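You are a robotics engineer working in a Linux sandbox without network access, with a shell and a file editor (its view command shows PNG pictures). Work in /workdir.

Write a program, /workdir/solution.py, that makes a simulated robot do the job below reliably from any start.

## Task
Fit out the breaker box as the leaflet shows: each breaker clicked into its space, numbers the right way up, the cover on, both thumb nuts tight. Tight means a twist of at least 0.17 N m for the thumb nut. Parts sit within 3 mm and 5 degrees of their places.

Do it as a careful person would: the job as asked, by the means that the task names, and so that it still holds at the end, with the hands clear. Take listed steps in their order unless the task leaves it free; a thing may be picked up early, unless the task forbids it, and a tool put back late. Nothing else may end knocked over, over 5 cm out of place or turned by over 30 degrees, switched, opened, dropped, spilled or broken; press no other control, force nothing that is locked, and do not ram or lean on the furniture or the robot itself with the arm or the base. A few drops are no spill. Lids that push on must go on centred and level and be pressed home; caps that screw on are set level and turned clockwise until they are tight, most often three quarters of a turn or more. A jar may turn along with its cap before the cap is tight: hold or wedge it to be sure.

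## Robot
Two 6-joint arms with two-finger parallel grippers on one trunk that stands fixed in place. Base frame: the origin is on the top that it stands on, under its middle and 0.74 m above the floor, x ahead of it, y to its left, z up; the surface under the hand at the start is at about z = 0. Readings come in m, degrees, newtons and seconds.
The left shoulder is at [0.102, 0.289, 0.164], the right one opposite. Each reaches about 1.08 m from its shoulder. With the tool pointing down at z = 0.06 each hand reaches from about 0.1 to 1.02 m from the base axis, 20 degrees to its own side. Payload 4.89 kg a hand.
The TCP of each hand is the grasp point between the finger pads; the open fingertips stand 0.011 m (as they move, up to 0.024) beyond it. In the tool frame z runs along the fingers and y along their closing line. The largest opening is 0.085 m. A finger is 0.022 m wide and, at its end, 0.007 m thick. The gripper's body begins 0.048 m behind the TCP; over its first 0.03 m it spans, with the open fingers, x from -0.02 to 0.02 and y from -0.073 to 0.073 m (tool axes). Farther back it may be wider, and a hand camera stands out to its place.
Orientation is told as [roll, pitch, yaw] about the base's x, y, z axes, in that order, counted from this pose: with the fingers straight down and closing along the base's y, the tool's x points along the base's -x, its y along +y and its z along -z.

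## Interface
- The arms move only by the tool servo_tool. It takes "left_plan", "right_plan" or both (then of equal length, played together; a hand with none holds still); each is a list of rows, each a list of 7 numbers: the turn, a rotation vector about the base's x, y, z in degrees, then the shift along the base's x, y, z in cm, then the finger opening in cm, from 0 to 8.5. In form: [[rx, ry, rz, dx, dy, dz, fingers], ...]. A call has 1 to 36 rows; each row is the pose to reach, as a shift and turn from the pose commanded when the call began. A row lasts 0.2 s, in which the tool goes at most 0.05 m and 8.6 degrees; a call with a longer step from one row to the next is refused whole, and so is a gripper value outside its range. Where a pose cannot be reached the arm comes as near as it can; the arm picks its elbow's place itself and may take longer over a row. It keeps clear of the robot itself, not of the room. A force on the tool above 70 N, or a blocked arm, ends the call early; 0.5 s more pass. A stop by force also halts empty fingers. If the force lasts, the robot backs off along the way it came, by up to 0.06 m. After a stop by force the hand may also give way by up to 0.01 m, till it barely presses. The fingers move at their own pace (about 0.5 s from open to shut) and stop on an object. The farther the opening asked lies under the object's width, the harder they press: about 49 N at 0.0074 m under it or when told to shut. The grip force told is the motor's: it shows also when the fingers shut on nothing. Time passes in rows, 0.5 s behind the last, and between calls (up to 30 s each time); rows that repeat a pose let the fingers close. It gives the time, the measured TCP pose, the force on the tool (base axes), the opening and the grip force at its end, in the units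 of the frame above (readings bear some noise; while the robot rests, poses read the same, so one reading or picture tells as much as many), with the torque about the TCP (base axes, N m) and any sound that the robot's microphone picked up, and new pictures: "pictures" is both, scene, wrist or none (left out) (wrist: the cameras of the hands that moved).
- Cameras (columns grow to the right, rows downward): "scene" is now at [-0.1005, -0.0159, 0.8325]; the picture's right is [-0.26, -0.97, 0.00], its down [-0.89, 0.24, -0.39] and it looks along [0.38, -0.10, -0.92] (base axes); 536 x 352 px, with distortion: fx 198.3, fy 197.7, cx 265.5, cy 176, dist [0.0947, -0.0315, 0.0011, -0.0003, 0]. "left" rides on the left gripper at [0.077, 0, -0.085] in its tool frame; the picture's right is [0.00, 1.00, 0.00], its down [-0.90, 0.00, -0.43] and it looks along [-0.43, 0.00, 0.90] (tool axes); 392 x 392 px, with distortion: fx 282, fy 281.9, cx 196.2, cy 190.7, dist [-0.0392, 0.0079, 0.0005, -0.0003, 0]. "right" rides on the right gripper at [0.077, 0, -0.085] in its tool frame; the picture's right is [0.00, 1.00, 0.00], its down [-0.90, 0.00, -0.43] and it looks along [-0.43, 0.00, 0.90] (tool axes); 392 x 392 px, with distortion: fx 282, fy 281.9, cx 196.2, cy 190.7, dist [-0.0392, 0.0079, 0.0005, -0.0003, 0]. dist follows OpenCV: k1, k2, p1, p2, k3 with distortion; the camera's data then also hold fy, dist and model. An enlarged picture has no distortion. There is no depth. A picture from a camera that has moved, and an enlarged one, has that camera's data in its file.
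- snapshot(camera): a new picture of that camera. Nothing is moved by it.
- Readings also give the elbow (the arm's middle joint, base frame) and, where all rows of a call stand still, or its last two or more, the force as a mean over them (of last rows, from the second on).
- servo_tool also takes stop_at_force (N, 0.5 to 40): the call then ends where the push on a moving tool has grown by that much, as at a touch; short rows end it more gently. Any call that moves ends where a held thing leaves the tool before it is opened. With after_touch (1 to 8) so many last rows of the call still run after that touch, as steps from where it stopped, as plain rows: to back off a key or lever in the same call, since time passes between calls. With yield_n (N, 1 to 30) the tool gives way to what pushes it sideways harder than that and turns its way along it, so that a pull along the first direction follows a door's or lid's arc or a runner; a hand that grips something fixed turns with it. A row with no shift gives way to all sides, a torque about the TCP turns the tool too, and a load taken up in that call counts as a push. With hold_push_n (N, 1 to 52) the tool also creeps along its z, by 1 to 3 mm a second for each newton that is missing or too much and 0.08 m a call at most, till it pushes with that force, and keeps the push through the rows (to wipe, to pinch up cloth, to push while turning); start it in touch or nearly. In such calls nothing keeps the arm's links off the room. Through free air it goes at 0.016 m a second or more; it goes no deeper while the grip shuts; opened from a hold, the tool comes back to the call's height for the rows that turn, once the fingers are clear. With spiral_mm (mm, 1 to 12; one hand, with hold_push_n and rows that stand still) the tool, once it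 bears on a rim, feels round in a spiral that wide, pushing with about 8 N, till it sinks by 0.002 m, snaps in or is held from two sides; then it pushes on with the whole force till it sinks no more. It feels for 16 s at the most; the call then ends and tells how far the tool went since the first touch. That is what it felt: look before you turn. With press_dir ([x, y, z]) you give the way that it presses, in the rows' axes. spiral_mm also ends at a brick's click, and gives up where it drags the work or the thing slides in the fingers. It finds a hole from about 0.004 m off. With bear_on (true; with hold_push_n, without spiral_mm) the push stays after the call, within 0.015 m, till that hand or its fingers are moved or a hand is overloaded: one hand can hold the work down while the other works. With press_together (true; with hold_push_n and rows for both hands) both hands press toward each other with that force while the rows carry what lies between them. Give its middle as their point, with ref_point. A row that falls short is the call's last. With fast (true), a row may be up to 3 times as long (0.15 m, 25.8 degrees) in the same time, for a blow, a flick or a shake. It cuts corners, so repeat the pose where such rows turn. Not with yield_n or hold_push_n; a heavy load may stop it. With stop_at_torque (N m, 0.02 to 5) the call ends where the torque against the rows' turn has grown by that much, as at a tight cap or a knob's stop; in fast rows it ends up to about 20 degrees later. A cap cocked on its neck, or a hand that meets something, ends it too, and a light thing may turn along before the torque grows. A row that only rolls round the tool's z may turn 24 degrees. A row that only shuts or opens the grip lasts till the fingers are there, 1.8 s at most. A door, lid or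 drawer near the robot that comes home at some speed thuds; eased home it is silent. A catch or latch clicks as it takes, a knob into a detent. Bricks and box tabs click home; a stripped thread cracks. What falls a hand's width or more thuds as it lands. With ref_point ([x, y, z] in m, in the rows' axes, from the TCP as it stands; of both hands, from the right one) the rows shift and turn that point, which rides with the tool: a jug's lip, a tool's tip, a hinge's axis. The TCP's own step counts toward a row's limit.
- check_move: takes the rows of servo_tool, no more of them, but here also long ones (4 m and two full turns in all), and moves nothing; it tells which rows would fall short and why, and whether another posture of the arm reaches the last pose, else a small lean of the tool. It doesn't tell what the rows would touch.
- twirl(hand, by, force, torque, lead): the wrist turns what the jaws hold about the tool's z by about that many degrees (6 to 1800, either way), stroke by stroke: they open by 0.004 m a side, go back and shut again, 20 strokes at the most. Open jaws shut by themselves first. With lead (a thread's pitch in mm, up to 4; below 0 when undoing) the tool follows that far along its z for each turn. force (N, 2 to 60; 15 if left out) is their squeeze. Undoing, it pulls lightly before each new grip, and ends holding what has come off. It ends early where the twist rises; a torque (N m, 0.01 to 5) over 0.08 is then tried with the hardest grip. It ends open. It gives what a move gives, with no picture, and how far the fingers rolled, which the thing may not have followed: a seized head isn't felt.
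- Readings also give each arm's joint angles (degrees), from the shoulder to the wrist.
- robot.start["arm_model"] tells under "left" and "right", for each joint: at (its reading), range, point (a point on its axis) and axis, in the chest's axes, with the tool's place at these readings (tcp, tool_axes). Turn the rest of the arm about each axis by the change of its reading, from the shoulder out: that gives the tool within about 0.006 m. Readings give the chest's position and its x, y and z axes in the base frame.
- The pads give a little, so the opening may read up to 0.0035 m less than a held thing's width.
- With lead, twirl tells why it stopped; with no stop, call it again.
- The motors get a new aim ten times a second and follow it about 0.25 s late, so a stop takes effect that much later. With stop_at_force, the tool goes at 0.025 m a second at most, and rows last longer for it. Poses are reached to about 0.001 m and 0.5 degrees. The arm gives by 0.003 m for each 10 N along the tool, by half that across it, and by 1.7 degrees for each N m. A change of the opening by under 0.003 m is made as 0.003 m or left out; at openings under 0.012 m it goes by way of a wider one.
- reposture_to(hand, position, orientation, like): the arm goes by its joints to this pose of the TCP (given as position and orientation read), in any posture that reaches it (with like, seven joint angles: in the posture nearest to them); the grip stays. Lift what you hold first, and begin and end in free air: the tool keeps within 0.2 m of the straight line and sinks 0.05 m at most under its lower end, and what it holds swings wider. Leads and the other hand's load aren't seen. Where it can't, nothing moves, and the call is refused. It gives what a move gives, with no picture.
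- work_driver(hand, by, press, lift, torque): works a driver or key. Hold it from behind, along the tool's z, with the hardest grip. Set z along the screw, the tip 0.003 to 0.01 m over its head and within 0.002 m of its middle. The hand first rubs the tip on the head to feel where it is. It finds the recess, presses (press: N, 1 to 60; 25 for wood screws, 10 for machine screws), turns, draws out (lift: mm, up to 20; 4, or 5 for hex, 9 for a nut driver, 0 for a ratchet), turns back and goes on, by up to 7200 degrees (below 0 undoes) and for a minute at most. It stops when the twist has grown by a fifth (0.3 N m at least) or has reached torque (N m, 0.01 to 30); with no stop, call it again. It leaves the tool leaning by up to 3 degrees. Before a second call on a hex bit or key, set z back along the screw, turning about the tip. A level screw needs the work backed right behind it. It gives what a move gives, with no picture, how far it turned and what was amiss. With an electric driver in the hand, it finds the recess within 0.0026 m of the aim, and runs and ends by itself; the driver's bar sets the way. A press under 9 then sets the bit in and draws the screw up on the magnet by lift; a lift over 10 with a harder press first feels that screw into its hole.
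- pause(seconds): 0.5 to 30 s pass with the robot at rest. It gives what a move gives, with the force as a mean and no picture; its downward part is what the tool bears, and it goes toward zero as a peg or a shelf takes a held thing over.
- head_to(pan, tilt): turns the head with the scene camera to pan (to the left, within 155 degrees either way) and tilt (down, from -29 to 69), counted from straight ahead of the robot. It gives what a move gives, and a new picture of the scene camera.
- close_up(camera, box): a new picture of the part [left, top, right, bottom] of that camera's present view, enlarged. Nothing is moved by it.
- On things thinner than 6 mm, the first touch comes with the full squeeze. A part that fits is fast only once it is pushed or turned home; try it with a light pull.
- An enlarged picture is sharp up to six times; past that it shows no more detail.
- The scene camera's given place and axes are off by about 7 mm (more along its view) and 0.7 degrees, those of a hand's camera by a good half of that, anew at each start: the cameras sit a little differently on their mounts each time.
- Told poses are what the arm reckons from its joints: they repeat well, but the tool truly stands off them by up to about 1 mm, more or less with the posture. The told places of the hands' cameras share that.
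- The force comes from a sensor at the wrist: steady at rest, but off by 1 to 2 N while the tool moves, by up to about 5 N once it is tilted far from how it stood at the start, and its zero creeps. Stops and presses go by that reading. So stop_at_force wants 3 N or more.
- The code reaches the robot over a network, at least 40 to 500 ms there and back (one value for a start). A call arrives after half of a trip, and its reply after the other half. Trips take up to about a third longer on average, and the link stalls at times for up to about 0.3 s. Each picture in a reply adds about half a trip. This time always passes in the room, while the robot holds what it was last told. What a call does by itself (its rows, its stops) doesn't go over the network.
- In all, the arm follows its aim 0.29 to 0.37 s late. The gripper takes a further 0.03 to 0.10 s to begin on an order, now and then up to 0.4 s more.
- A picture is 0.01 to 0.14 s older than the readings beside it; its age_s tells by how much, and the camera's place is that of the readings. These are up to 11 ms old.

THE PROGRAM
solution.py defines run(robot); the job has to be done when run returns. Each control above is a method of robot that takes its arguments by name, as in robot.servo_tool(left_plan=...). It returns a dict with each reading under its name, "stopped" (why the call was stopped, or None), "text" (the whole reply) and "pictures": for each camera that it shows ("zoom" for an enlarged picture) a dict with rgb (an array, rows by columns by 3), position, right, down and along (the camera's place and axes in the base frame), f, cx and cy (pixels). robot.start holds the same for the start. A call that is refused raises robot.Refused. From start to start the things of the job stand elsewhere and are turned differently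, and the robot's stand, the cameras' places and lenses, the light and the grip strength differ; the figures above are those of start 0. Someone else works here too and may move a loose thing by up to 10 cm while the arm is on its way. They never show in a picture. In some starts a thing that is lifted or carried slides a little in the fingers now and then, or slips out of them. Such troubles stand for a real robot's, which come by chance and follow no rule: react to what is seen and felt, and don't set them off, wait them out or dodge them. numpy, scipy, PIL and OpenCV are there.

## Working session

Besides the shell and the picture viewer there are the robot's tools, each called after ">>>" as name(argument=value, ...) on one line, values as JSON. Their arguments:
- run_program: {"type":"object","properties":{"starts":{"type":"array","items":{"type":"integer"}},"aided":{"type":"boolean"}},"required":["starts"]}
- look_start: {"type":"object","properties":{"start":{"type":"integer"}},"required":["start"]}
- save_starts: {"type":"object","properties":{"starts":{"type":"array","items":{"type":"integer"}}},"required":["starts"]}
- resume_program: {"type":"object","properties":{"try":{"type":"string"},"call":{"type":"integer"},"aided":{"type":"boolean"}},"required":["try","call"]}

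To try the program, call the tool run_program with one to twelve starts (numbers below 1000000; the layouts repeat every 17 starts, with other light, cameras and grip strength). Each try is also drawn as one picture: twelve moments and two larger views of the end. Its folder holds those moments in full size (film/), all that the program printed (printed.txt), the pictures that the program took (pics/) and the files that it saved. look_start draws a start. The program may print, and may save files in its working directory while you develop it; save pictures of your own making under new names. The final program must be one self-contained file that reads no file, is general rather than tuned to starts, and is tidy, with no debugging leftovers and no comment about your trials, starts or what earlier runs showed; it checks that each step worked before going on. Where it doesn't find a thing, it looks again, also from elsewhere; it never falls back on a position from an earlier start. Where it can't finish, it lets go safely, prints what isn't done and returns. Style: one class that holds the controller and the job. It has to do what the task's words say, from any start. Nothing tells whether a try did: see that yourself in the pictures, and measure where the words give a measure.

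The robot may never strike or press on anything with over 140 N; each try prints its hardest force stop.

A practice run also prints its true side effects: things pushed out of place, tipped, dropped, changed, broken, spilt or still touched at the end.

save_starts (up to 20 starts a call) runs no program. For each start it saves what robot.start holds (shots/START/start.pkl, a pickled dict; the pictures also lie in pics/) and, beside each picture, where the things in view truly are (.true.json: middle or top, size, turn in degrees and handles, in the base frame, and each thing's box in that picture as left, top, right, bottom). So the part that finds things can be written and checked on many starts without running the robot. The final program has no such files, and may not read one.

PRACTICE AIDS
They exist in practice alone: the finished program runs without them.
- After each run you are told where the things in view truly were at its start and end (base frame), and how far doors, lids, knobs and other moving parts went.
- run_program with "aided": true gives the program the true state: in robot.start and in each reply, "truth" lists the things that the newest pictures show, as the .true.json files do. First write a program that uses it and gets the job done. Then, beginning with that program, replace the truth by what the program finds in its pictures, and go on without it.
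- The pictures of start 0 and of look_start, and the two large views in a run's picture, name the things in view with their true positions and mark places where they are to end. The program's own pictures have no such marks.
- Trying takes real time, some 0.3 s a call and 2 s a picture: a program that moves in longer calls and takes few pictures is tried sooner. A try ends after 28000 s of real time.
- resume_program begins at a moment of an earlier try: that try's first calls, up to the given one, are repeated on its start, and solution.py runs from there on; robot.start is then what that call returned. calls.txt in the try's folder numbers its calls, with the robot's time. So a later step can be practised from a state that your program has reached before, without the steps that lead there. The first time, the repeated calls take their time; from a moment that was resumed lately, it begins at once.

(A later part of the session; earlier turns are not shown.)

```bash
cd /workdir; cat src/40_fit.py
```

```text
    # ------------------------------------------------------------------ fitting models to pictures

    def visible_marks(self, model, pose, view, others):
        """The model's marks that a view shows, each put on the side of its bevel that draws the edge."""
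        marks, eye = model.marks, self.eye(view)[:3, 3]
        points = self.carry(pose, marks[:, :3])
        toward = self.unit(eye - points) @ pose[:3, :3]
        first, second = (marks[:, 6:9] * toward).sum(1), (marks[:, 9:12] * toward).sum(1)
        pixels = self.project(view, points)[0]
        shown = (np.maximum(first, second) > 0.1) & (pixels > 4).all(1) & (pixels < view.size - 5).all(1)
        shown &= abs((marks[:, 3:6] * toward).sum(1)) < 0.93
        for solids, margin in ((self.placed(pose, model.solids), -0.0004), (others, 0.0005), (view.robot, 0.002)):
            shown[shown] = ~self.hidden(eye, points[shown], solids, margin)
        share = np.where(np.minimum(first, second) > 0.15, 0.5, (first > second) == (first + second > 0))[:, None]
        marks = marks.copy()
        marks[:, :3] -= marks[:, 12:13] * (share * marks[:, 6:9] + (1 - share) * marks[:, 9:12])
        return marks[shown]

    def match(self, marks, pose, view, reach):
        """For each mark: the nearest clear edge across it within reach, the way across, and its weight."""
        points = self.carry(pose, marks[:, :3])
        pixels, depth = self.project(view, points)
        along = self.unit(self.project(view, points + 1e-4 * marks[:, 3:6] @ pose[:3, :3].T)[0] - pixels)
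        across = along[:, ::-1] * [1, -1]
        span = max(2.0, reach * view.focal / np.median(depth))
        offsets = np.arange(-np.ceil(span) - 1, np.ceil(span) + 1.1, 0.5)
        grid = (pixels[:, None, None] + offsets[:, None, None] * across[:, None, None]
                + np.array([[-1.5], [0], [1.5]]) * along[:, None, None])
        tones = self.sample(view.tone, grid).mean(2)
        slopes = tones[:, 2:] - tones[:, :-2]
        strength = np.linalg.norm(slopes, axis=2)
        left, middle, right = strength[:, :-2], strength[:, 1:-1], strength[:, 2:]
        peaks = (middle >= left) & (middle > right) & (slopes[:, 1:-1, 0] * marks[:, 13:] >= 0)
        merit = peaks * middle / (middle + 0.2 * span) * np.exp(-(offsets[2:-2] / span) ** 2)
        best = (np.arange(len(marks)), merit.argmax(1))
        left, middle, right = left[best], middle[best], right[best]
        found = offsets[2:-2][best[1]] + 0.25 * (left - right) / np.minimum(left + right - 2 * middle, -1e-6)
        weight = peaks[best] * np.clip((middle - 0.08) / 0.25, 0, 1)
        return pixels + np.clip(found, -span - 1, span + 1)[:, None] * across, across, weight, span

    def fit(self, model, pose, views, spread, reaches, others=None, camera=None, axes=np.eye(3)):
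        """Moves a model onto the edges in the views; with a camera given, its mount is adjusted too.

        `spread` is how far off the pose may be: mm along and degrees about the given axes.
        Gives the pose, the share of its marks that lie on an edge, and how many marks were seen.
        """
        others = self.table if others is None else others
        pivot = model.marks[:, :3].mean(0)
        start = pose @ self.frame(pivot)
        basis = np.eye(12)
        basis[:3, :3] = basis[3:6, 3:6] = axes
        firmness = basis * np.r_[spread, [5, 5, 5, 0.7, 0.7, 0.7] if camera else [1e-6] * 6] ** -2.0 @ basis.T
        scale = np.tile(np.repeat([0.001, np.pi / 180], 3), 2)
        nominal = np.eye(4) if camera in (None, self.head) else self.CAMERA_MOUNT
        support, count = 0.0, 0
        for step, reach in enumerate(reaches):
            if step % 3 == 0:
                shown = [(view, self.visible_marks(model, pose, view, others)) for view in views]
                shown = [(view, marks) for view, marks in shown if len(marks)]
            matches = [self.match(marks, pose, view, reach / 1000) for view, marks in shown]
            for _ in range(3):
                centre = pose @ self.frame(pivot)
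                shift, turn = self.difference(start, centre)
                slip, twist = self.difference(np.eye(4), np.linalg.inv(nominal) @ (camera.mount if camera else nominal))
                normal = firmness.copy()
                pull = -firmness @ np.r_[shift * 1000, turn, slip * 1000, twist]
                support, count = 0.0, 0
                for (view, marks), (found, across, weight, span) in zip(shown, matches):
                    eye, points = self.eye(view), self.carry(pose, marks[:, :3])
                    local = (points - eye[:3, 3]) @ eye[:3, :3]
                    flat = local[:, :2] / local[:, 2:]
                    error = ((view.focal * flat + view.centre - found) * across).sum(1)
                    slope = np.column_stack([across, -(across * flat).sum(1)]) * view.focal / local[:, 2:]
                    push = slope @ eye[:3, :3].T
                    rows = np.hstack([push, self.cross(points - centre[:3, 3], push),
                                      (view.camera is camera) * np.hstack([-slope, self.cross(slope, local)])]) * scale
                    trust = weight / (1 + (error / max(0.6, span / 4)) ** 2)
                    normal += rows.T @ (rows * trust[:, None])
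                    pull -= rows.T @ (error * trust)
                    tolerance = np.maximum(1.0, 0.0007 * view.focal / local[:, 2])
                    support, count = support + (weight * (abs(error) < tolerance)).sum(), count + len(marks)
                change = np.linalg.solve(normal, pull)
                pose = (self.frame(centre[:3, 3] + change[:3] / 1000, change[3:6])
                        @ self.shifted(pose, -centre[:3, 3]))
                if camera:
                    camera.mount = camera.mount @ self.frame(change[6:9] / 1000, change[9:])
        return pose, support / max(count, 1), count

    def as_seen(self, model, pose, view, others):
        """A model of just the edges that a view shows clearly, each put exactly where it shows."""
        marks = self.visible_marks(model, pose, view, others)
        if len(marks):
            found, _, weight, _ = self.match(marks, pose, view, 0.001)
            pixels, depth = self.project(view, self.carry(pose, marks[:, :3]))
            shifts = (found - pixels) * depth[:, None] / view.focal
            marks[:, :3] += shifts @ self.eye(view)[:3, :2].T @ pose[:3, :3]
            marks[:, 12] = 0
            marks = marks[(weight > 0.5) & (np.linalg.norm(shifts, axis=1) < 0.001)]
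        return Record(solids=model.solids[:0], marks=marks) if len(marks) > 25 else model

    def evidence(self, view, known, blur):
        """Maps of a view's colours and edge directions, blank where the robot or a known thing is in the way."""
        eye = self.eye(view)
        pixels = np.dstack(np.meshgrid(*(np.arange(1, size, 3) for size in view.size)))
        rays = np.dstack([(pixels - view.centre) / view.focal, np.ones(pixels.shape[:2])]) @ eye[:3, :3].T
        ground = (eye[:3, 3] + rays * (0.012 - eye[2, 3]) / np.minimum(rays[..., 2:], -0.05)).reshape(-1, 3)
        covered = self.hidden(eye[:3, 3], ground, np.vstack([view.robot, known]), 0.001).reshape(pixels.shape[:2])
        clear = cv2.resize((~covered).astype(np.float32), tuple(view.size))[..., None]
        width = blur * view.focal / eye[2, 3]
        smooth = cv2.GaussianBlur(view.colours, (0, 0), max(0.5, width / 3))
        down, right = np.gradient(smooth, axis=(0, 1))
        twice = np.dstack([(right ** 2 - down ** 2).sum(2), 2 * (right * down).sum(2)])
        edges = twice / (np.linalg.norm(twice, axis=2, keepdims=True) + (0.1 / max(2.0, width)) ** 2)
        edges = cv2.GaussianBlur(edges, (0, 0), width / 1.5) * (0.3 + 0.7 * clear)
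        return [np.pad(chart.transpose(2, 0, 1), ((0, 0), (1, 1), (1, 1))).astype(np.float32, order="C")
                for chart in (view.tints * clear, edges)]

    def rate(self, model, poses, view, maps, marks=None):
        """How well each of many poses agrees with a view's colours or, given marks, with its edges."""
        rows = (model.spots if marks is None else marks).astype(np.float32).T
        into = np.tensordot(np.linalg.inv(self.eye(view))[:3], poses, (1, 1)).astype(np.float32)
        turns, shifts = np.ascontiguousarray(into[..., :3]), into[..., 3:]
        x, y, z = turns @ rows[:3] + shifts
        z = np.maximum(z, 1e-3)
        x, y = x / z, y / z
        u, v = (np.clip(flat * np.float32(view.focal) + np.float32(centre + 1.5), 0, int(size) + 1).astype(np.int32)
                for flat, centre, size in zip((x, y), view.centre, view.size))
        pixels, toward = v * maps[0].shape[2] + u, -self.unit((turns * shifts).sum(0))
        if marks is None:
            weight = np.maximum(toward @ rows[3:6], 0) * rows[7]
            value = maps[0].take(pixels + rows[6].astype(np.int32) * maps[0][0].size)
        else:
            weight = np.maximum(toward @ rows[6:9], toward @ rows[9:12]).clip(0, 0.6)
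            right, down, ahead = turns @ rows[3:6]
            x, y = right - x * ahead, down - y * ahead
            value = ((maps[1][0].take(pixels) * (y * y - x * x) - 2 * maps[1][1].take(pixels) * x * y)
                     / (x * x + y * y + 1e-9))
        return np.einsum("ij,ij->i", value, weight) / (weight.sum(1) + 1e-6)

    def total(self, model, poses, views, maps, marks=None):
        return np.concatenate([sum(self.rate(model, part, *seen, marks) for seen in zip(views, maps))
                               for part in np.array_split(poses, len(poses) // 500 + 1)])

    def search(self, model, views, maps, area, turns, step):
        """Poses of a model, turned in the given ways, in an area (x0, x1, y0, y1), best first."""
        def spread(turns, cells):
            poses = np.tile(np.array(turns), (len(cells), 1, 1, 1))
            poses[:, :, :2, 3] += cells[:, None]
            return poses.reshape(-1, 4, 4)

        cells = np.dstack(np.meshgrid(np.arange(*area[:2], step), np.arange(*area[2:], step))).reshape(-1, 2)
        if len(cells) * len(turns) > 200000:
            promise = self.total(model, spread(turns[::len(turns) // 8 + 1], cells), views, maps)
            cells = cells[np.argsort(-promise.reshape(len(cells), -1).max(1))[:200000 // len(turns)]]
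        poses = spread(turns, cells)
        scores = self.total(model, poses, views, maps)
        best, marks = np.argsort(-scores)[:16000], model.marks[::max(1, len(model.marks) // 110)]
        return poses[best][np.argsort(-scores[best] - 1.5 * self.total(model, poses[best], views, maps, marks))]

    def heights(self, corner, cells, step):
        """A map of how high the known things stand, in square cells from a corner on."""
        solids = np.vstack([self.obstacles()[1:], *self.uneven])
        ground = np.dstack(np.meshgrid(*(np.arange(count) * step for count in cells), indexing="ij")) + corner
        above = [self.hidden(np.array([*corner, 1000]), np.insert(ground.reshape(-1, 2), 2, z, axis=1),
                             solids[solids[:, 2] < 0.3], 0.0005) for z in np.arange(0.0025, 0.1, 0.005)]
        return 0.005 * np.sum(above, axis=0).reshape(cells)

    def tumbles(self, model, count):
        """Random turns of a fallen thing; many have an edge or a face level."""
        angles = self.random.uniform(0, 360, (count, 3))
        angles[:, 1] = np.degrees(np.arccos(self.random.uniform(np.cos(np.radians(model.tips)), 1, count)))
        angles = np.where(self.random.uniform(size=(count, 3)) < (0.6, 0.4, 0), 90 * np.round(angles / 90), angles)
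        return Rotation.from_euler("zxz", angles, degrees=True).as_matrix()

    def search_fallen(self, model, views, maps, area):
        """Poses of a model that lies anyhow on whatever is in an area, best first: random ones, then refined."""
        def poses_of(turns, middles):
            poses = np.tile(np.eye(4), (len(turns), 1, 1))
            poses[:, :3, :3], poses[:, :3, 3] = turns, middles - turns @ model.middle
            return poses

        def score(poses):
            return self.total(model, poses, views, maps) + 3 * self.total(model, poses, views, maps, marks)

        marks, tumbles, kept = model.marks[::len(model.marks) // 70 + 1], self.tumbles(model, 40000), []
        low, high = np.array(area[::2]), np.array(area[1::2])
        relief = self.heights(low - 0.16, tuple(((high - low + 0.33) / 0.005).astype(int)), 0.005)
        feet = (marks[::2, :3] - model.middle) @ np.swapaxes(tumbles, 1, 2)
        strides = np.array([relief.shape[1], 1])
        footprints = np.round(0.8 * feet[..., :2] / 0.005).astype(int) @ strides
        places = self.random.uniform(low, high, (len(tumbles), 2))
        for _ in range(24):
            cells = np.round((places - low + 0.16) / 0.005).astype(int) @ strides
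            middles = np.column_stack([places, (relief.take(cells[:, None] + footprints) - feet[..., 2]).max(1)])
            poses = poses_of(tumbles, middles)
            likely = np.argsort(-self.total(model, poses, views, maps))[:8000]
            best = likely[np.argsort(-score(poses[likely]))[:150]]
            kept.append((tumbles[best], middles[best]))
            places = np.vstack([places[best].repeat(100, 0), self.random.uniform(low, high, (25000, 2))])
            places = self.random.permutation(np.clip(self.random.normal(places, 0.01), low, high))
        turns, middles = map(np.concatenate, zip(*kept))
        for width in (1, 0.7, 0.5, 0.35, 0.25, 0.2):
            steps = self.random.normal(0, width, (len(turns), 50, 6)) * (np.arange(50) > 0)[:, None]
            reach = min(0.25, 0.01 / np.linalg.norm(marks[:, :3] - model.middle, axis=1).mean())
            turns = Rotation.from_rotvec(reach * steps[..., 3:].reshape(-1, 3)).as_matrix() @ turns.repeat(50, 0)
            middles = (middles[:, None] + model.step * steps[..., :3]).reshape(-1, 3)
            scores = score(poses_of(turns, middles)).reshape(-1, 50)
            order = np.argsort(-scores.max(1))[:int(0.65 * len(scores))]
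            best = 50 * order + scores.argmax(1)[order]
            turns, middles = turns[best], middles[best]
        return poses_of(turns, middles)
```

```bash
cd /workdir; cat src/50_find.py
```

```text
    # ------------------------------------------------------------------ finding the things

    def middle(self, thing):
        return self.carry(thing.pose, thing.model.middle)

    def lowest(self, model, pose):
        return self.carry(pose, model.marks[:, :3])[:, 2].min()

    def forget(self, *things):
        self.things = [thing for thing in self.things if not any(thing is other for other in things)]

    def loose(self, *kinds):
        """The known parts that are neither fitted nor held."""
        return [thing for thing in self.things if thing.kind in (kinds or self.PARTS) and thing.seat is None
                and not any(arm.load and arm.load.thing is thing for arm in self.arms)]

    def missing(self, kinds):
        """The parts of these kinds whose whereabouts aren't known."""
        return [kind for kind in dict.fromkeys(kinds)
                for _ in range(self.PARTS.get(kind, 1) - sum(thing.kind == kind for thing in self.things))]

    def distinct(self, model, poses, count):
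        """The first poses of a ranked list that differ from one another."""
        middles, left, chosen = poses[:, :3, :3] @ model.middle + poses[:, :3, 3], np.ones(len(poses), bool), []
        while left.any() and len(chosen) < count:
            first = left.argmax()
            chosen.append(poses[first])
            alike = poses[:, :3, 2] @ poses[first, :3, 2] > 0.94
            if model is not self.models["nut"]:
                alike &= abs(poses[:, :3, 1] @ poses[first, :3, 1]) > 0.94
            left &= ~(alike & (np.linalg.norm(middles - middles[first], axis=1) < 2.5 * model.step))
        return chosen

    def level(self, model, pose):
        """The nearest pose that has one of the model's faces flat, turned about the model's middle."""
        axis = abs(pose[2, :3]).argmax()
        turn = Rotation.align_vectors([0, 0, 1], pose[:3, axis] * np.sign(pose[2, axis]))[0].as_rotvec(degrees=True)
        middle = self.carry(pose, model.middle)
        return self.frame(middle, turn) @ self.shifted(pose, -middle)

    def settled(self, model, pose):
        """A fitted pose put right: what is nearly level is level, and nothing lies under the table's top."""
        if self.apart(pose, self.level(model, pose))[1] < model.flat:
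            pose = self.level(model, pose)
        return self.shifted(pose, (0, 0, max(0.0, -self.lowest(model, pose))))

    def detect(self, kinds, views, area, fallen=False):
        """Adds the best things of the listed kinds that the views show in an area, none inside another."""
        known, found, added = self.obstacles(), [], []
        for kind in sorted(set(kinds)):
            model = self.models[kind]
            maps = [self.evidence(view, known, model.step) for view in views]
            turns = [self.frame(turn=(0, 0, yaw)) @ rest for rest in model.rests for yaw in model.yaws]
            poses = self.search(model, views, maps, area, turns, model.step)
            guesses = [(pose, model.spread) for pose in self.distinct(model, poses, 3 + 4 * kinds.count(kind))]
            if fallen:
                levers = [self.placed(thing.pose, thing.model.solids[-1:]) for thing in self.things
                          if thing.kind in self.BREAKERS]
                maps = [self.evidence(view, np.vstack([self.table, *levers]), model.step) for view in views]
                poses = self.search_fallen(model, views, maps, area)
                guesses += [(pose, (6, 6, 6, 10, 10, 10)) for pose in self.distinct(model, poses, 20)]
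            for pose, spread in guesses:
                reaches = model.step * np.array([1100, 900, 700, 500, 350, 300])
                pose, support, count = self.fit(model, pose, views, spread, reaches, known)
                if count > 0.2 * len(model.marks):
                    colour = np.average([self.rate(model, pose[None], *seen)[0] for seen in zip(views, maps)], weights=[
                        1 + len(self.visible_marks(model, pose, view, known)) for view in views])
                    found.append((min(support + colour, 3 * support), kind, self.settled(model, pose)))
        wanted = list(kinds)
        for merit, kind, pose in sorted(found, key=lambda entry: -entry[0]):
            model = self.models[kind]
            solids, middle = self.placed(pose, model.solids), self.carry(pose, model.middle)
            taken = any(np.linalg.norm(self.middle(thing) - middle) < 0.018 for thing in self.loose())
            if kind in wanted and merit > 1.15 and not taken and self.gap(solids, self.obstacles()[1:]) > -0.009:
                wanted.remove(kind)
                added.append(self.add(kind, pose))
                added[-1].merit = merit
        return added

    def overview(self, area, height=0.0):
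        """A view of an area from the head, with both arms out of the way."""
        for arm in self.arms:
            self.park(arm)
        return self.picture(self.head, np.array(list(itertools.product(area[:2], area[2:], (0, height)))))

    def nearer_arm(self, point):
        return self.arms[int(point[1] < 0)]

    @staticmethod
    def around(point, reach):
        return np.repeat(point[:2], 2) + reach * np.array([-1, 1, -1, 1])

    def find_near(self, kinds, point):
        """Looks for missing parts, however they may lie, round a point: with the head and from three sides."""
        area, point = self.around(point, 0.16), point * [1, 1, 0]
        views = [self.overview(area, 0.08)] + self.look(self.nearer_arm(point), point, 0.335, 3)
        self.detect(self.missing(kinds), views, area, fallen=True)

    def find(self, kinds):
        """Looks for the missing parts of these kinds all over the table, first with the head alone."""
        first = "left" if kinds[0] in self.BREAKERS else "right"
        for area in sorted(self.AREAS.values(), key=lambda area: area is not self.AREAS[first]):
            if self.missing(kinds):
                views = [self.overview(area)]
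                guesses = self.detect(self.missing(kinds), views, area)
                if sum(thing.kind in self.BREAKERS for thing in guesses) > 1:
                    points = np.array([self.middle(thing) for thing in guesses])
                    centre = (points.min(0) + points.max(0)) / 2
                    views += self.look(self.nearer_arm(centre), centre, 0.38, 3)
                    self.forget(*guesses)
                    for _ in range(2):
                        self.detect(self.missing(kinds), views, area)

    def search_order(self, start):
        """Where to look for a missing part, in turn: everywhere with the head (None), then round these points."""
        grid = np.array(list(itertools.product((0.02, 0.28, 0.54), np.linspace(-0.52, 0.52, 5), [0])))
        return [None, *sorted([self.box.pose[:3, 3], *grid], key=lambda point: np.linalg.norm(point - start))]

    def search_on(self, kind):
        """Takes the next step in the search for a part."""
        if not self.unsearched:
            raise LookupError(f"no {kind} is to be seen")
        point = self.unsearched.pop(0)
        if point is None:
            self.find([kind])
        else:
            self.find_near([kind], point)

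    def refit(self, thing, views, least=0.1):
        """Fits a part anew to close views. Tells whether they confirm it; None if they show too little of it."""
        model, others = thing.model, self.obstacles(thing)
        pose, support, count = self.fit(model, thing.pose, views, model.spread, (6, 5, 4, 3, 2, 1.5), others)
        if count < least * len(model.marks) * len(views):
            return None
        pose, support, _ = max((self.fit(model, guess, views, model.spread, (2, 1.5, 1.2), others)
                                for guess in (pose, pose @ model.twin)), key=lambda result: result[1])
        if support < 0.5:
            return False
        thing.pose, thing.sure = self.settled(model, pose), True
        return True

    def close_views(self, arm, thing):
        size = np.linalg.norm(thing.model.solids[:, 12:14], axis=1).max()
        views = self.look(arm, self.middle(thing), 0.17 + 1.1 * size, 2)
        if not views:
            raise RuntimeError(f"the {arm.name} hand can't get a view of the {thing.kind}")
        return views

    def inspect(self, arm, thing):
        """Looks at a part and what lies around it from close by, and seeks anew what isn't where it was."""
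        centre, views = self.middle(thing), self.close_views(arm, thing)
        nearby = [other for other in self.loose() if np.linalg.norm(self.middle(other) - centre) < 0.15]
        verdicts = [(other, self.refit(other, views, 0.1 if other is thing else 0.25)) for other in nearby]
        gone = [other for other, verdict in verdicts if verdict is False or (verdict is None and other is thing)]
        self.forget(*gone)
        found = self.detect([other.kind for other in gone], views, self.around(centre, 0.13))
        if len(found) < sum(other.sure for other in gone):
            self.lost = centre
        thing.inspected = arm

    # ------------------------------------------------------------------ keeping track of the box

    def fitted(self):
        return [thing for thing in self.things if thing.seat is not None]

    def assembly(self):
        """The box with all that has been fitted, as one model, and the solids of everything else."""
        parts = [(np.eye(4), self.box.model)] + [(thing.seat, thing.model) for thing in self.fitted()]
        held = [self.placed(self.tool(arm) @ arm.load.pose, arm.load.thing.model.solids)
                for arm in self.arms if arm.load]
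        return self.joined(parts), np.vstack([self.obstacles(self.box, *self.fitted()), *held])

    def move_box(self, pose):
        self.box.pose = pose
        for thing in self.fitted():
            thing.pose = pose @ thing.seat

    def seek_box(self, views, reach, turn):
        """The best rough pose of the box within some distance and degrees of where it was."""
        model, others = self.assembly()
        maps = [self.evidence(view, others, 0.008) for view in views]
        level = self.shifted(self.box.pose, self.box.pose[:3, 3] * [-1, -1, 0])
        turns = [self.frame(turn=(0, 0, yaw)) @ level for yaw in range(-turn, turn + 1, 2)]
        return self.search(model, views, maps, self.around(self.box.pose[:3, 3], reach), turns, 0.003 + reach / 40)[0]

    def calibrate(self, arm):
        """Measures the box and the mount of a hand's camera together, from views all round."""
        def measure(guess):
            arm.mount = self.CAMERA_MOUNT.copy()
            pose, support, _ = self.fit(self.box.model, guess, views, (15, 15, 3, 0.3, 0.3, 3),
                                        (11, 9, 7, 5, 4, 3, 2, 1.5, 1.5), camera=arm)
            return support, pose, arm.mount

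        views = self.look(arm, self.box.pose[:3, 3] + [0, 0, 0.02], 0.29, 5, sight_angle=15, tool_angle=55)
        if len(views) < 3:
            return False
        guesses = [self.seek_box(some, 0.025, 4) for some in (views, views[-1:])]
        support, pose, mount = max((measure(guess @ self.frame(turn=(0, 0, yaw)))
                                    for guess in guesses for yaw in (0, 180)), key=lambda result: result[0])
        arm.mount = mount if support > 0.6 else self.CAMERA_MOUNT.copy()
        if support > 0.6:
            self.move_box(self.frame(pose[:3, 3], (0, 0, np.degrees(np.arctan2(pose[1, 0], pose[0, 0])))))
        return support > 0.6

    def calibrate_head(self, rough):
        """Corrects the head camera's pose by the box, which it saw at a rough pose and the hands have measured."""
        view = self.overview(self.AREAS["middle"])
        eye = self.eye(view)
        seen, true = (self.unit(pose[:3, 3] - eye[:3, 3]) @ eye[:3, :3] for pose in (rough, self.box.pose))
        self.head.mount = self.frame(turn=np.degrees(self.cross(seen, true)))
        if self.fit(self.box.model, self.box.pose, [view], [0.01] * 6, (6, 5, 4, 3, 2, 2), camera=self.head)[1] < 0.7:
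            self.head.mount = np.eye(4)

    def check_box(self, views):
        """Brings the box's pose up to date from views of a hand. Tells whether they show it."""
        model, others = self.assembly()
        best = self.fit(model, self.box.pose, views, (2, 2, 0.02, 0.002, 0.002, 1), (3, 2, 1.5, 1.2), others)
        if best[1] < 0.55:
            best = max(best, self.fit(model, self.seek_box(views, 0.11, 40), views, (8, 8, 0.02, 0.002, 0.002, 3),
                                      (8, 6, 4, 3, 2, 1.5, 1.2), others), key=lambda result: result[1])
        self.box_known = best[1] > 0.45
        if self.box_known:
            self.move_box(best[0])
        return self.box_known

    def find_box(self):
        """Finds the box again, with the head and then from close by."""
        centre = self.seek_box([self.overview(self.AREAS["middle"])], 0.13, 44)[:3, 3]
        if not self.check_box(self.look(self.nearer_arm(centre), centre, 0.3, 2)):
            raise RuntimeError("the box isn't in sight")

    def survey(self):
        """Finds the leaflet, the box and the parts, and calibrates the cameras."""
        for arm in self.arms:
            if not self.parked(arm):
                self.draw_in(arm)
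        for (pan, tilt), name in itertools.product(((0, 66), (0, 60), (15, 63)), ("middle", "left", "right")):
            self.turn_head(pan, tilt)
            self.forget(*self.things)
            self.detect(["leaflet"], [self.overview((0.3, 0.7, -0.35, 0.35), 0.3)], (0.3, 0.65, -0.3, 0.3))
            for self.box in self.detect(["box"], [self.overview(self.AREAS[name])], self.AREAS[name]):
                rough = self.box.pose
                if all(self.calibrate(arm) for arm in self.arms[::-1]):
                    self.calibrate_head(rough)
                    self.find(["cover", "nut"])
                    self.find(self.BREAKERS)
                    return self.map_table()
        raise LookupError("the box wasn't found")

    def map_table(self):
        """Notes how far the table surely reaches, and where the boards under the parts make it uneven."""
        points = np.vstack([self.carry(thing.pose, thing.model.marks[:, :3]) for thing in self.things]
                           + [arm.base + [0, 0.06 * np.sign(arm.base[1]), 0] for arm in self.arms])
        self.surface = np.column_stack([points.min(0), points.max(0)])[:2].ravel() + [0.04, -0.01, 0.04, -0.04]
        if self.loose(*self.BREAKERS):
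            points = np.vstack([self.carry(thing.pose, thing.model.marks[:, :3])
                                for thing in self.loose(*self.BREAKERS)]) * 1000
            low, high = points.min(0) - 10, points.max(0) + 10
            self.uneven.append(self.blocks([(low[0], high[0], low[1], high[1], 0, 9)]))
        for cover in self.loose("cover"):
            floor = self.shifted(cover.pose, (0, 0, -cover.pose[2, 3]))
            rack = self.blocks([(-110, 110, -147, 88, 0, 9), (-72, -58, -80, 80, 0, 21), (58, 72, -80, 80, 0, 21)])
            self.furniture = np.vstack([self.furniture, self.placed(floor, rack)])
```

```bash
cd /workdir; cat src/60_grasp.py
```

```text
    # ------------------------------------------------------------------ planning grasps

    def grasp(self, tip, lean, spin, width, cost, home=False):
        """A way to hold a thing: the tool's pose in its frame, from the place of the fingertips (mm).

        The tool comes from above, spun about its own axis and then leant by a rotation vector.
        With a `home` grasp the thing can be put into its place.
        """
        pose = (self.frame(np.array(tip) / 1000, lean) @ self.frame(turn=(0, 0, spin)) @ self.TOOL_DOWN
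                @ self.frame((0, 0, -self.fingertip(width / 1000))))
        return Record(pose=pose, width=width / 1000, cost=cost, home=home)

    def breaker_grasps(self, half):
        """By the ends of the nose or of the body, or by the sides; never on the toggle."""
        grasps = []
        for spin, lean in itertools.product((0, 180), np.arange(-180, 180, 7.5)):
            sine, cosine = np.sin(np.radians(lean)), np.cos(np.radians(lean))
            depth = np.sign(lean) * max(5 - half + 11 * abs(cosine), -9)
            if abs(lean) <= 120:
                grasps += [self.grasp((depth, 0, 47 + 11 * abs(sine)), (0, lean, 0), spin, 44,
                                      0.6 * abs(sine), lean == 0),
                           self.grasp((depth, 0, 27 - 7 * cosine), (0, lean, 0), spin, 76, 0.1)]
            grasps += [self.grasp((0, -back * sine, 26 + back * cosine), (lean, 0, 0), spin + 90, 2 * half,
                                  0.4 + back / 50) for back in (0, 15)]
        return grasps

    def cover_grasps(self):
        return [self.grasp((x, 0, 2.8), (0, 0, 0), spin, 3, 0, True) for x in (-123.5, 123.5) for spin in (90, 270)]

    def nut_grasps(self):
        """Across the knurl: from above, or aslant with a corner of the pads so that they stay off the table."""
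        grasps = []
        for spin in range(0, 360, 15):
            grasps.append(self.grasp((0, 0, 4.5), (0, 0, 0), spin, 25, 0, True))
            spun = self.frame(turn=(0, 0, spin))
            for lean, aside in itertools.product(range(-165, 181, 15), (-7.5, 0, 7.5)):
                axis = lean * spun[:3, 1]
                tip = self.carry(self.frame((0, 0, 11), axis) @ spun, np.array([aside, 0, -2.5]))
                grasps.append(self.grasp(tip, axis, spin, 25, 0.3 + abs(aside) / 30))
        return grasps

    def pinches(self, thing):
        """Further grasps for a thing that lies awkwardly: some part of the pads on any two opposite faces."""
        model, obstacles, choices = thing.model, self.obstacles(thing), []
        pad = np.array(list(itertools.product(range(-10, 11, 2), [0], range(1, 20, 2))))
        for number in self.random.integers(len(model.handles), size=20000):
            centre, turn, half = map(np.array, model.handles[number])
            tip, lean = self.random.uniform(-9 - half, 9 + half) * [1, 0, 1], (0, self.random.uniform(-180, 180), 0)
            points, handle = self.carry(self.frame(tip, lean), pad), self.frame(centre / 1000, turn)
            touched = points[(abs(points) <= half).all(1)] / 1000
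            share = len(touched) / min(70, half[0] * half[2])
            grasp = self.grasp(tip, lean, 0, 2 * half[1], 0)
            pose = handle @ grasp.pose
            if share < 0.25 or (thing.pose @ pose)[2, 2] > -0.35:
                continue
            gap = self.gap(self.placed(thing.pose @ pose, self.gripper(grasp.width + 0.008)), obstacles, 0.006)
            if gap > 0.002 and self.gap(self.placed(pose, self.gripper(grasp.width + 0.003)), model.solids) > 0.0005:
                lever = np.linalg.norm(self.carry(handle, touched.mean(0)) - model.middle)
                choices.append((1 - min(share, 1) + 10 * lever, gap, pose, grasp.width))
        return [Record(pose=pose @ self.frame(turn=(0, 0, spin)), width=width, cost=cost, home=False)
                for cost, _, pose, width in sorted(choices, key=lambda choice: choice[0] - 75 * choice[1])[:200]
                for spin in (0, 180)]

    def lift(self, arm, thing, tool, grasp, obstacles):
        """How high a thing can be lifted once it is gripped, with the posture there; None if it can't."""
        neighbour, held = self.parked_body(self.other(arm)), self.placed(np.linalg.inv(grasp.pose), thing.model.solids)
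        for height in (self.HOVER, 0.03):
            above = self.inverse(arm, self.shifted(tool, (0, 0, height)))
            if above is not None and abs(above - self.inverse(arm, tool)).max() < 1:
                hand, own, _ = self.room(arm, above, grasp.width, obstacles, neighbour=neighbour)
                load = self.room(arm, above, grasp.width, self.table, held, neighbour)[2]
                if min(hand, load) > 0.002 and own > self.SELF_GAP:
                    return Record(height=height, above=above, tight=own)
        return None

    def access(self, arm, thing, pose, grasp, obstacles):
        """How the open hand gets to a thing at a pose, along its z, and upward with it; None if it can't."""
        tool, width = pose @ grasp.pose, grasp.width
        if tool[2, 2] > -0.35:
            return None
        postures = [self.inverse(arm, tool @ self.frame((0, 0, -back))) for back in (0, 0.02, self.HOVER)]
        strikes = sum((np.array(self.apart(tool, failed)) < (0.015, 20)).all() for failed in arm.failed)
        if strikes > 1 or any(angles is None for angles in postures) or np.ptp(postures, axis=0).max() > 1:
            return None
        neighbour = self.parked_body(self.other(arm))
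        for spare in (0.016, 0.008):
            opening, least, tight = min(self.WIDE, width + spare), 0.008, 0.015
            for angles, span in zip(postures + postures[:1], (opening, opening, opening, width)):
                hand, own, _ = self.room(arm, angles, span, obstacles, neighbour=neighbour)
                least, tight = min(least, hand), min(tight, own)
                if tight < self.SELF_GAP:
                    return None
                if least < 0.002:
                    break
            else:
                way = self.lift(arm, thing, tool, grasp, obstacles)
                if way:
                    way.opening, way.hover = opening, postures[2]
                    way.cost = (0.6 - 75 * min(least, (opening - width) / 2) + 12 * (0.015 - min(tight, way.tight))
                                + 12 * (self.HOVER - way.height) + 0.3 * strikes)
                return way
        return None

    def holds(self, arm, thing, pose, grasps):
        """Those of the grasps by which an arm can take a thing at a pose, best first, each with its access."""
        obstacles, now, choices = self.obstacles(thing), self.angles(arm), []
        for grasp in grasps:
            way = self.access(arm, thing, pose, grasp, obstacles)
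            if way:
                effort = 0.03 * np.linalg.norm(way.hover - now) + 0.5 * (1 + (pose @ grasp.pose)[2, 2])
                choices.append((grasp.cost + way.cost + effort, grasp, way))
        return [choice[1:] for choice in sorted(choices, key=lambda choice: choice[0])]

    def direct(self, arm, thing, pose, seats):
        """The easiest grasp that takes a thing from a pose to one of its seats, with that seat; or None."""
        obstacles, choices = self.obstacles(thing, *self.fitted()), []
        holds = self.holds(arm, thing, pose, [grasp for grasp in thing.model.grasps if grasp.home])
        for (order, seat), (grasp, way) in itertools.product(enumerate(seats), holds):
            angles = self.inverse(arm, self.box.pose @ seat @ grasp.pose)
            if angles is not None:
                wish = {"cover": order, "nut": abs(angles[5])}.get(thing.kind, 0)
                choices.append((way.cost + 0.1 * abs(angles - way.above).max() + wish, grasp, seat))
        for _, grasp, seat in sorted(choices, key=lambda choice: choice[0]):
            if self.access(arm, thing, self.box.pose @ seat, grasp, obstacles):
                return grasp, seat
        return None

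    def free_spots(self, thing):
        """Some points on the bare table, the roomiest and nearest first, where a thing can be set down."""
        solids = np.vstack([self.obstacles(thing)[1:], self.mast, *(self.parked_body(arm)[:1] for arm in self.arms),
                            *self.uneven])
        spots, size = [], np.linalg.norm(thing.model.solids[:, 12:14], axis=1).max()
        for x, y in itertools.product(np.arange(*self.surface[:2], 0.02), np.arange(*self.surface[2:], 0.02)):
            space = self.gap(self.capsule((x, y, 0), (x, y, 0.1), size)[None], solids, 0.05)
            if space > 0.012:
                space += self.gap(self.capsule((x, y, 0.24), (x, y, 0.3), 0.15)[None], solids, 0.05)
                space += min(0.06, *abs(self.surface - (x, x, y, y))) / 2
                spots.append((np.linalg.norm(self.middle(thing)[:2] - (x, y)) - 4 * space, x, y))
        chosen = []
        for _, x, y in sorted(spots):
            if all(np.hypot(x - other[0], y - other[1]) > 0.05 for other in chosen):
                chosen.append((x, y, 0))
        return chosen[:4]

    def set_downs(self, arm, thing, pose, holds, rest, spots):
        """Yields grasps with poses on free spots, resting in the given way, that an arm can bring a thing to."""
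        obstacles, choices = self.obstacles(thing), []
        for grasp, way in holds:
            lean = 1 + (rest @ grasp.pose)[2, 2]
            for (order, spot), yaw in itertools.product(enumerate(spots), range(0, 360, 30)) if lean < 0.65 else ():
                place = self.frame(spot, (0, 0, yaw)) @ rest
                angles = self.inverse(arm, place @ grasp.pose)
                if angles is not None:
                    cost = grasp.cost + way.cost + (lean + (pose @ grasp.pose)[2, 2]) / 2
                    choices.append((cost + 0.05 * order + 0.08 * np.linalg.norm(angles - way.hover), grasp, place))
        for _, grasp, place in sorted(choices, key=lambda choice: choice[0])[:800]:
            way = self.access(arm, thing, place, grasp, obstacles)
            if way and way.cost < 0.35:
                yield grasp, place

    def rests(self, thing):
        """The thing at the origin, lying on each of its faces in turn; first on the one that is nearest to below."""
        model, poses = thing.model, []
        for up in sorted(model.faces, key=lambda up: -thing.pose[2, :3] @ up):
            pose = self.frame(turn=Rotation.align_vectors([0, 0, 1], up)[0].as_rotvec(degrees=True))
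            poses.append(self.shifted(pose, [*-self.carry(pose, model.middle)[:2], -self.lowest(model, pose)]))
        return poses

    def plan(self, things, seats):
        """The next move toward seating one of some like parts: to its seat, upright, or to where there is room."""
        pairs = sorted(itertools.product(self.arms, things), key=lambda pair: (
            pair[1].failures, pair[0] is not self.nearer_arm(self.middle(pair[1])), pair[1].inspected is None))
        for arm, thing in pairs:
            level = thing.pose[2, 2] > 0.96 or thing.kind == "cover"
            found = self.direct(arm, thing, thing.pose, seats) if level else None
            if found:
                return Record(arm=arm, thing=thing, grasp=found[0], seat=found[1], place=None)
        for arm, thing, grasps, rests, useful in self.side_steps(pairs, seats):
            holds = self.holds(arm, thing, thing.pose, grasps)
            spots = self.free_spots(thing) if holds else []
            for rest in rests:
                for grasp, place in itertools.islice(self.set_downs(arm, thing, thing.pose, holds, rest, spots), 12):
                    if useful is None or useful(thing, place):
                        return Record(arm=arm, thing=thing, grasp=grasp, seat=None, place=place)
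        return None

    def side_steps(self, pairs, seats):
        """Yields the moves to try when no part can go straight to its seat, each with a test of where it may end.

        A part is stood upright, or laid where it can be stood up; a neighbour is moved; a part is taken anyhow.
        """
        def seatable(thing, pose):
            return any(self.direct(arm, thing, pose, seats) for arm in self.arms)

        def raisable(thing, pose):
            arm, spot = self.nearer_arm(pose[:3, 3]), self.carry(pose, thing.model.middle) * [1, 1, 0]
            holds = self.holds(arm, thing, pose, thing.model.grasps)
            return any(self.set_downs(arm, thing, pose, holds, np.eye(4), [spot]))

        def distance(other):
            return min(np.linalg.norm(self.middle(other) - self.middle(thing)) for _, thing in pairs)

        for arm, thing in pairs:
            yield arm, thing, thing.model.grasps, [np.eye(4)], seatable
        for arm, thing in pairs:
            yield arm, thing, thing.model.grasps, [rest for rest in self.rests(thing) if rest[2, 2] < 0.9], raisable
        for other, arm in itertools.product(sorted(self.loose(*self.BREAKERS), key=distance), self.arms):
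            if 0 < distance(other) < 0.17 and not other.moved:
                yield arm, other, other.model.grasps, [np.eye(4), *self.rests(other)], None
        for arm, thing in pairs:
            yield arm, thing, thing.model.grasps + self.pinches(thing), [np.eye(4), *self.rests(thing)], None
```

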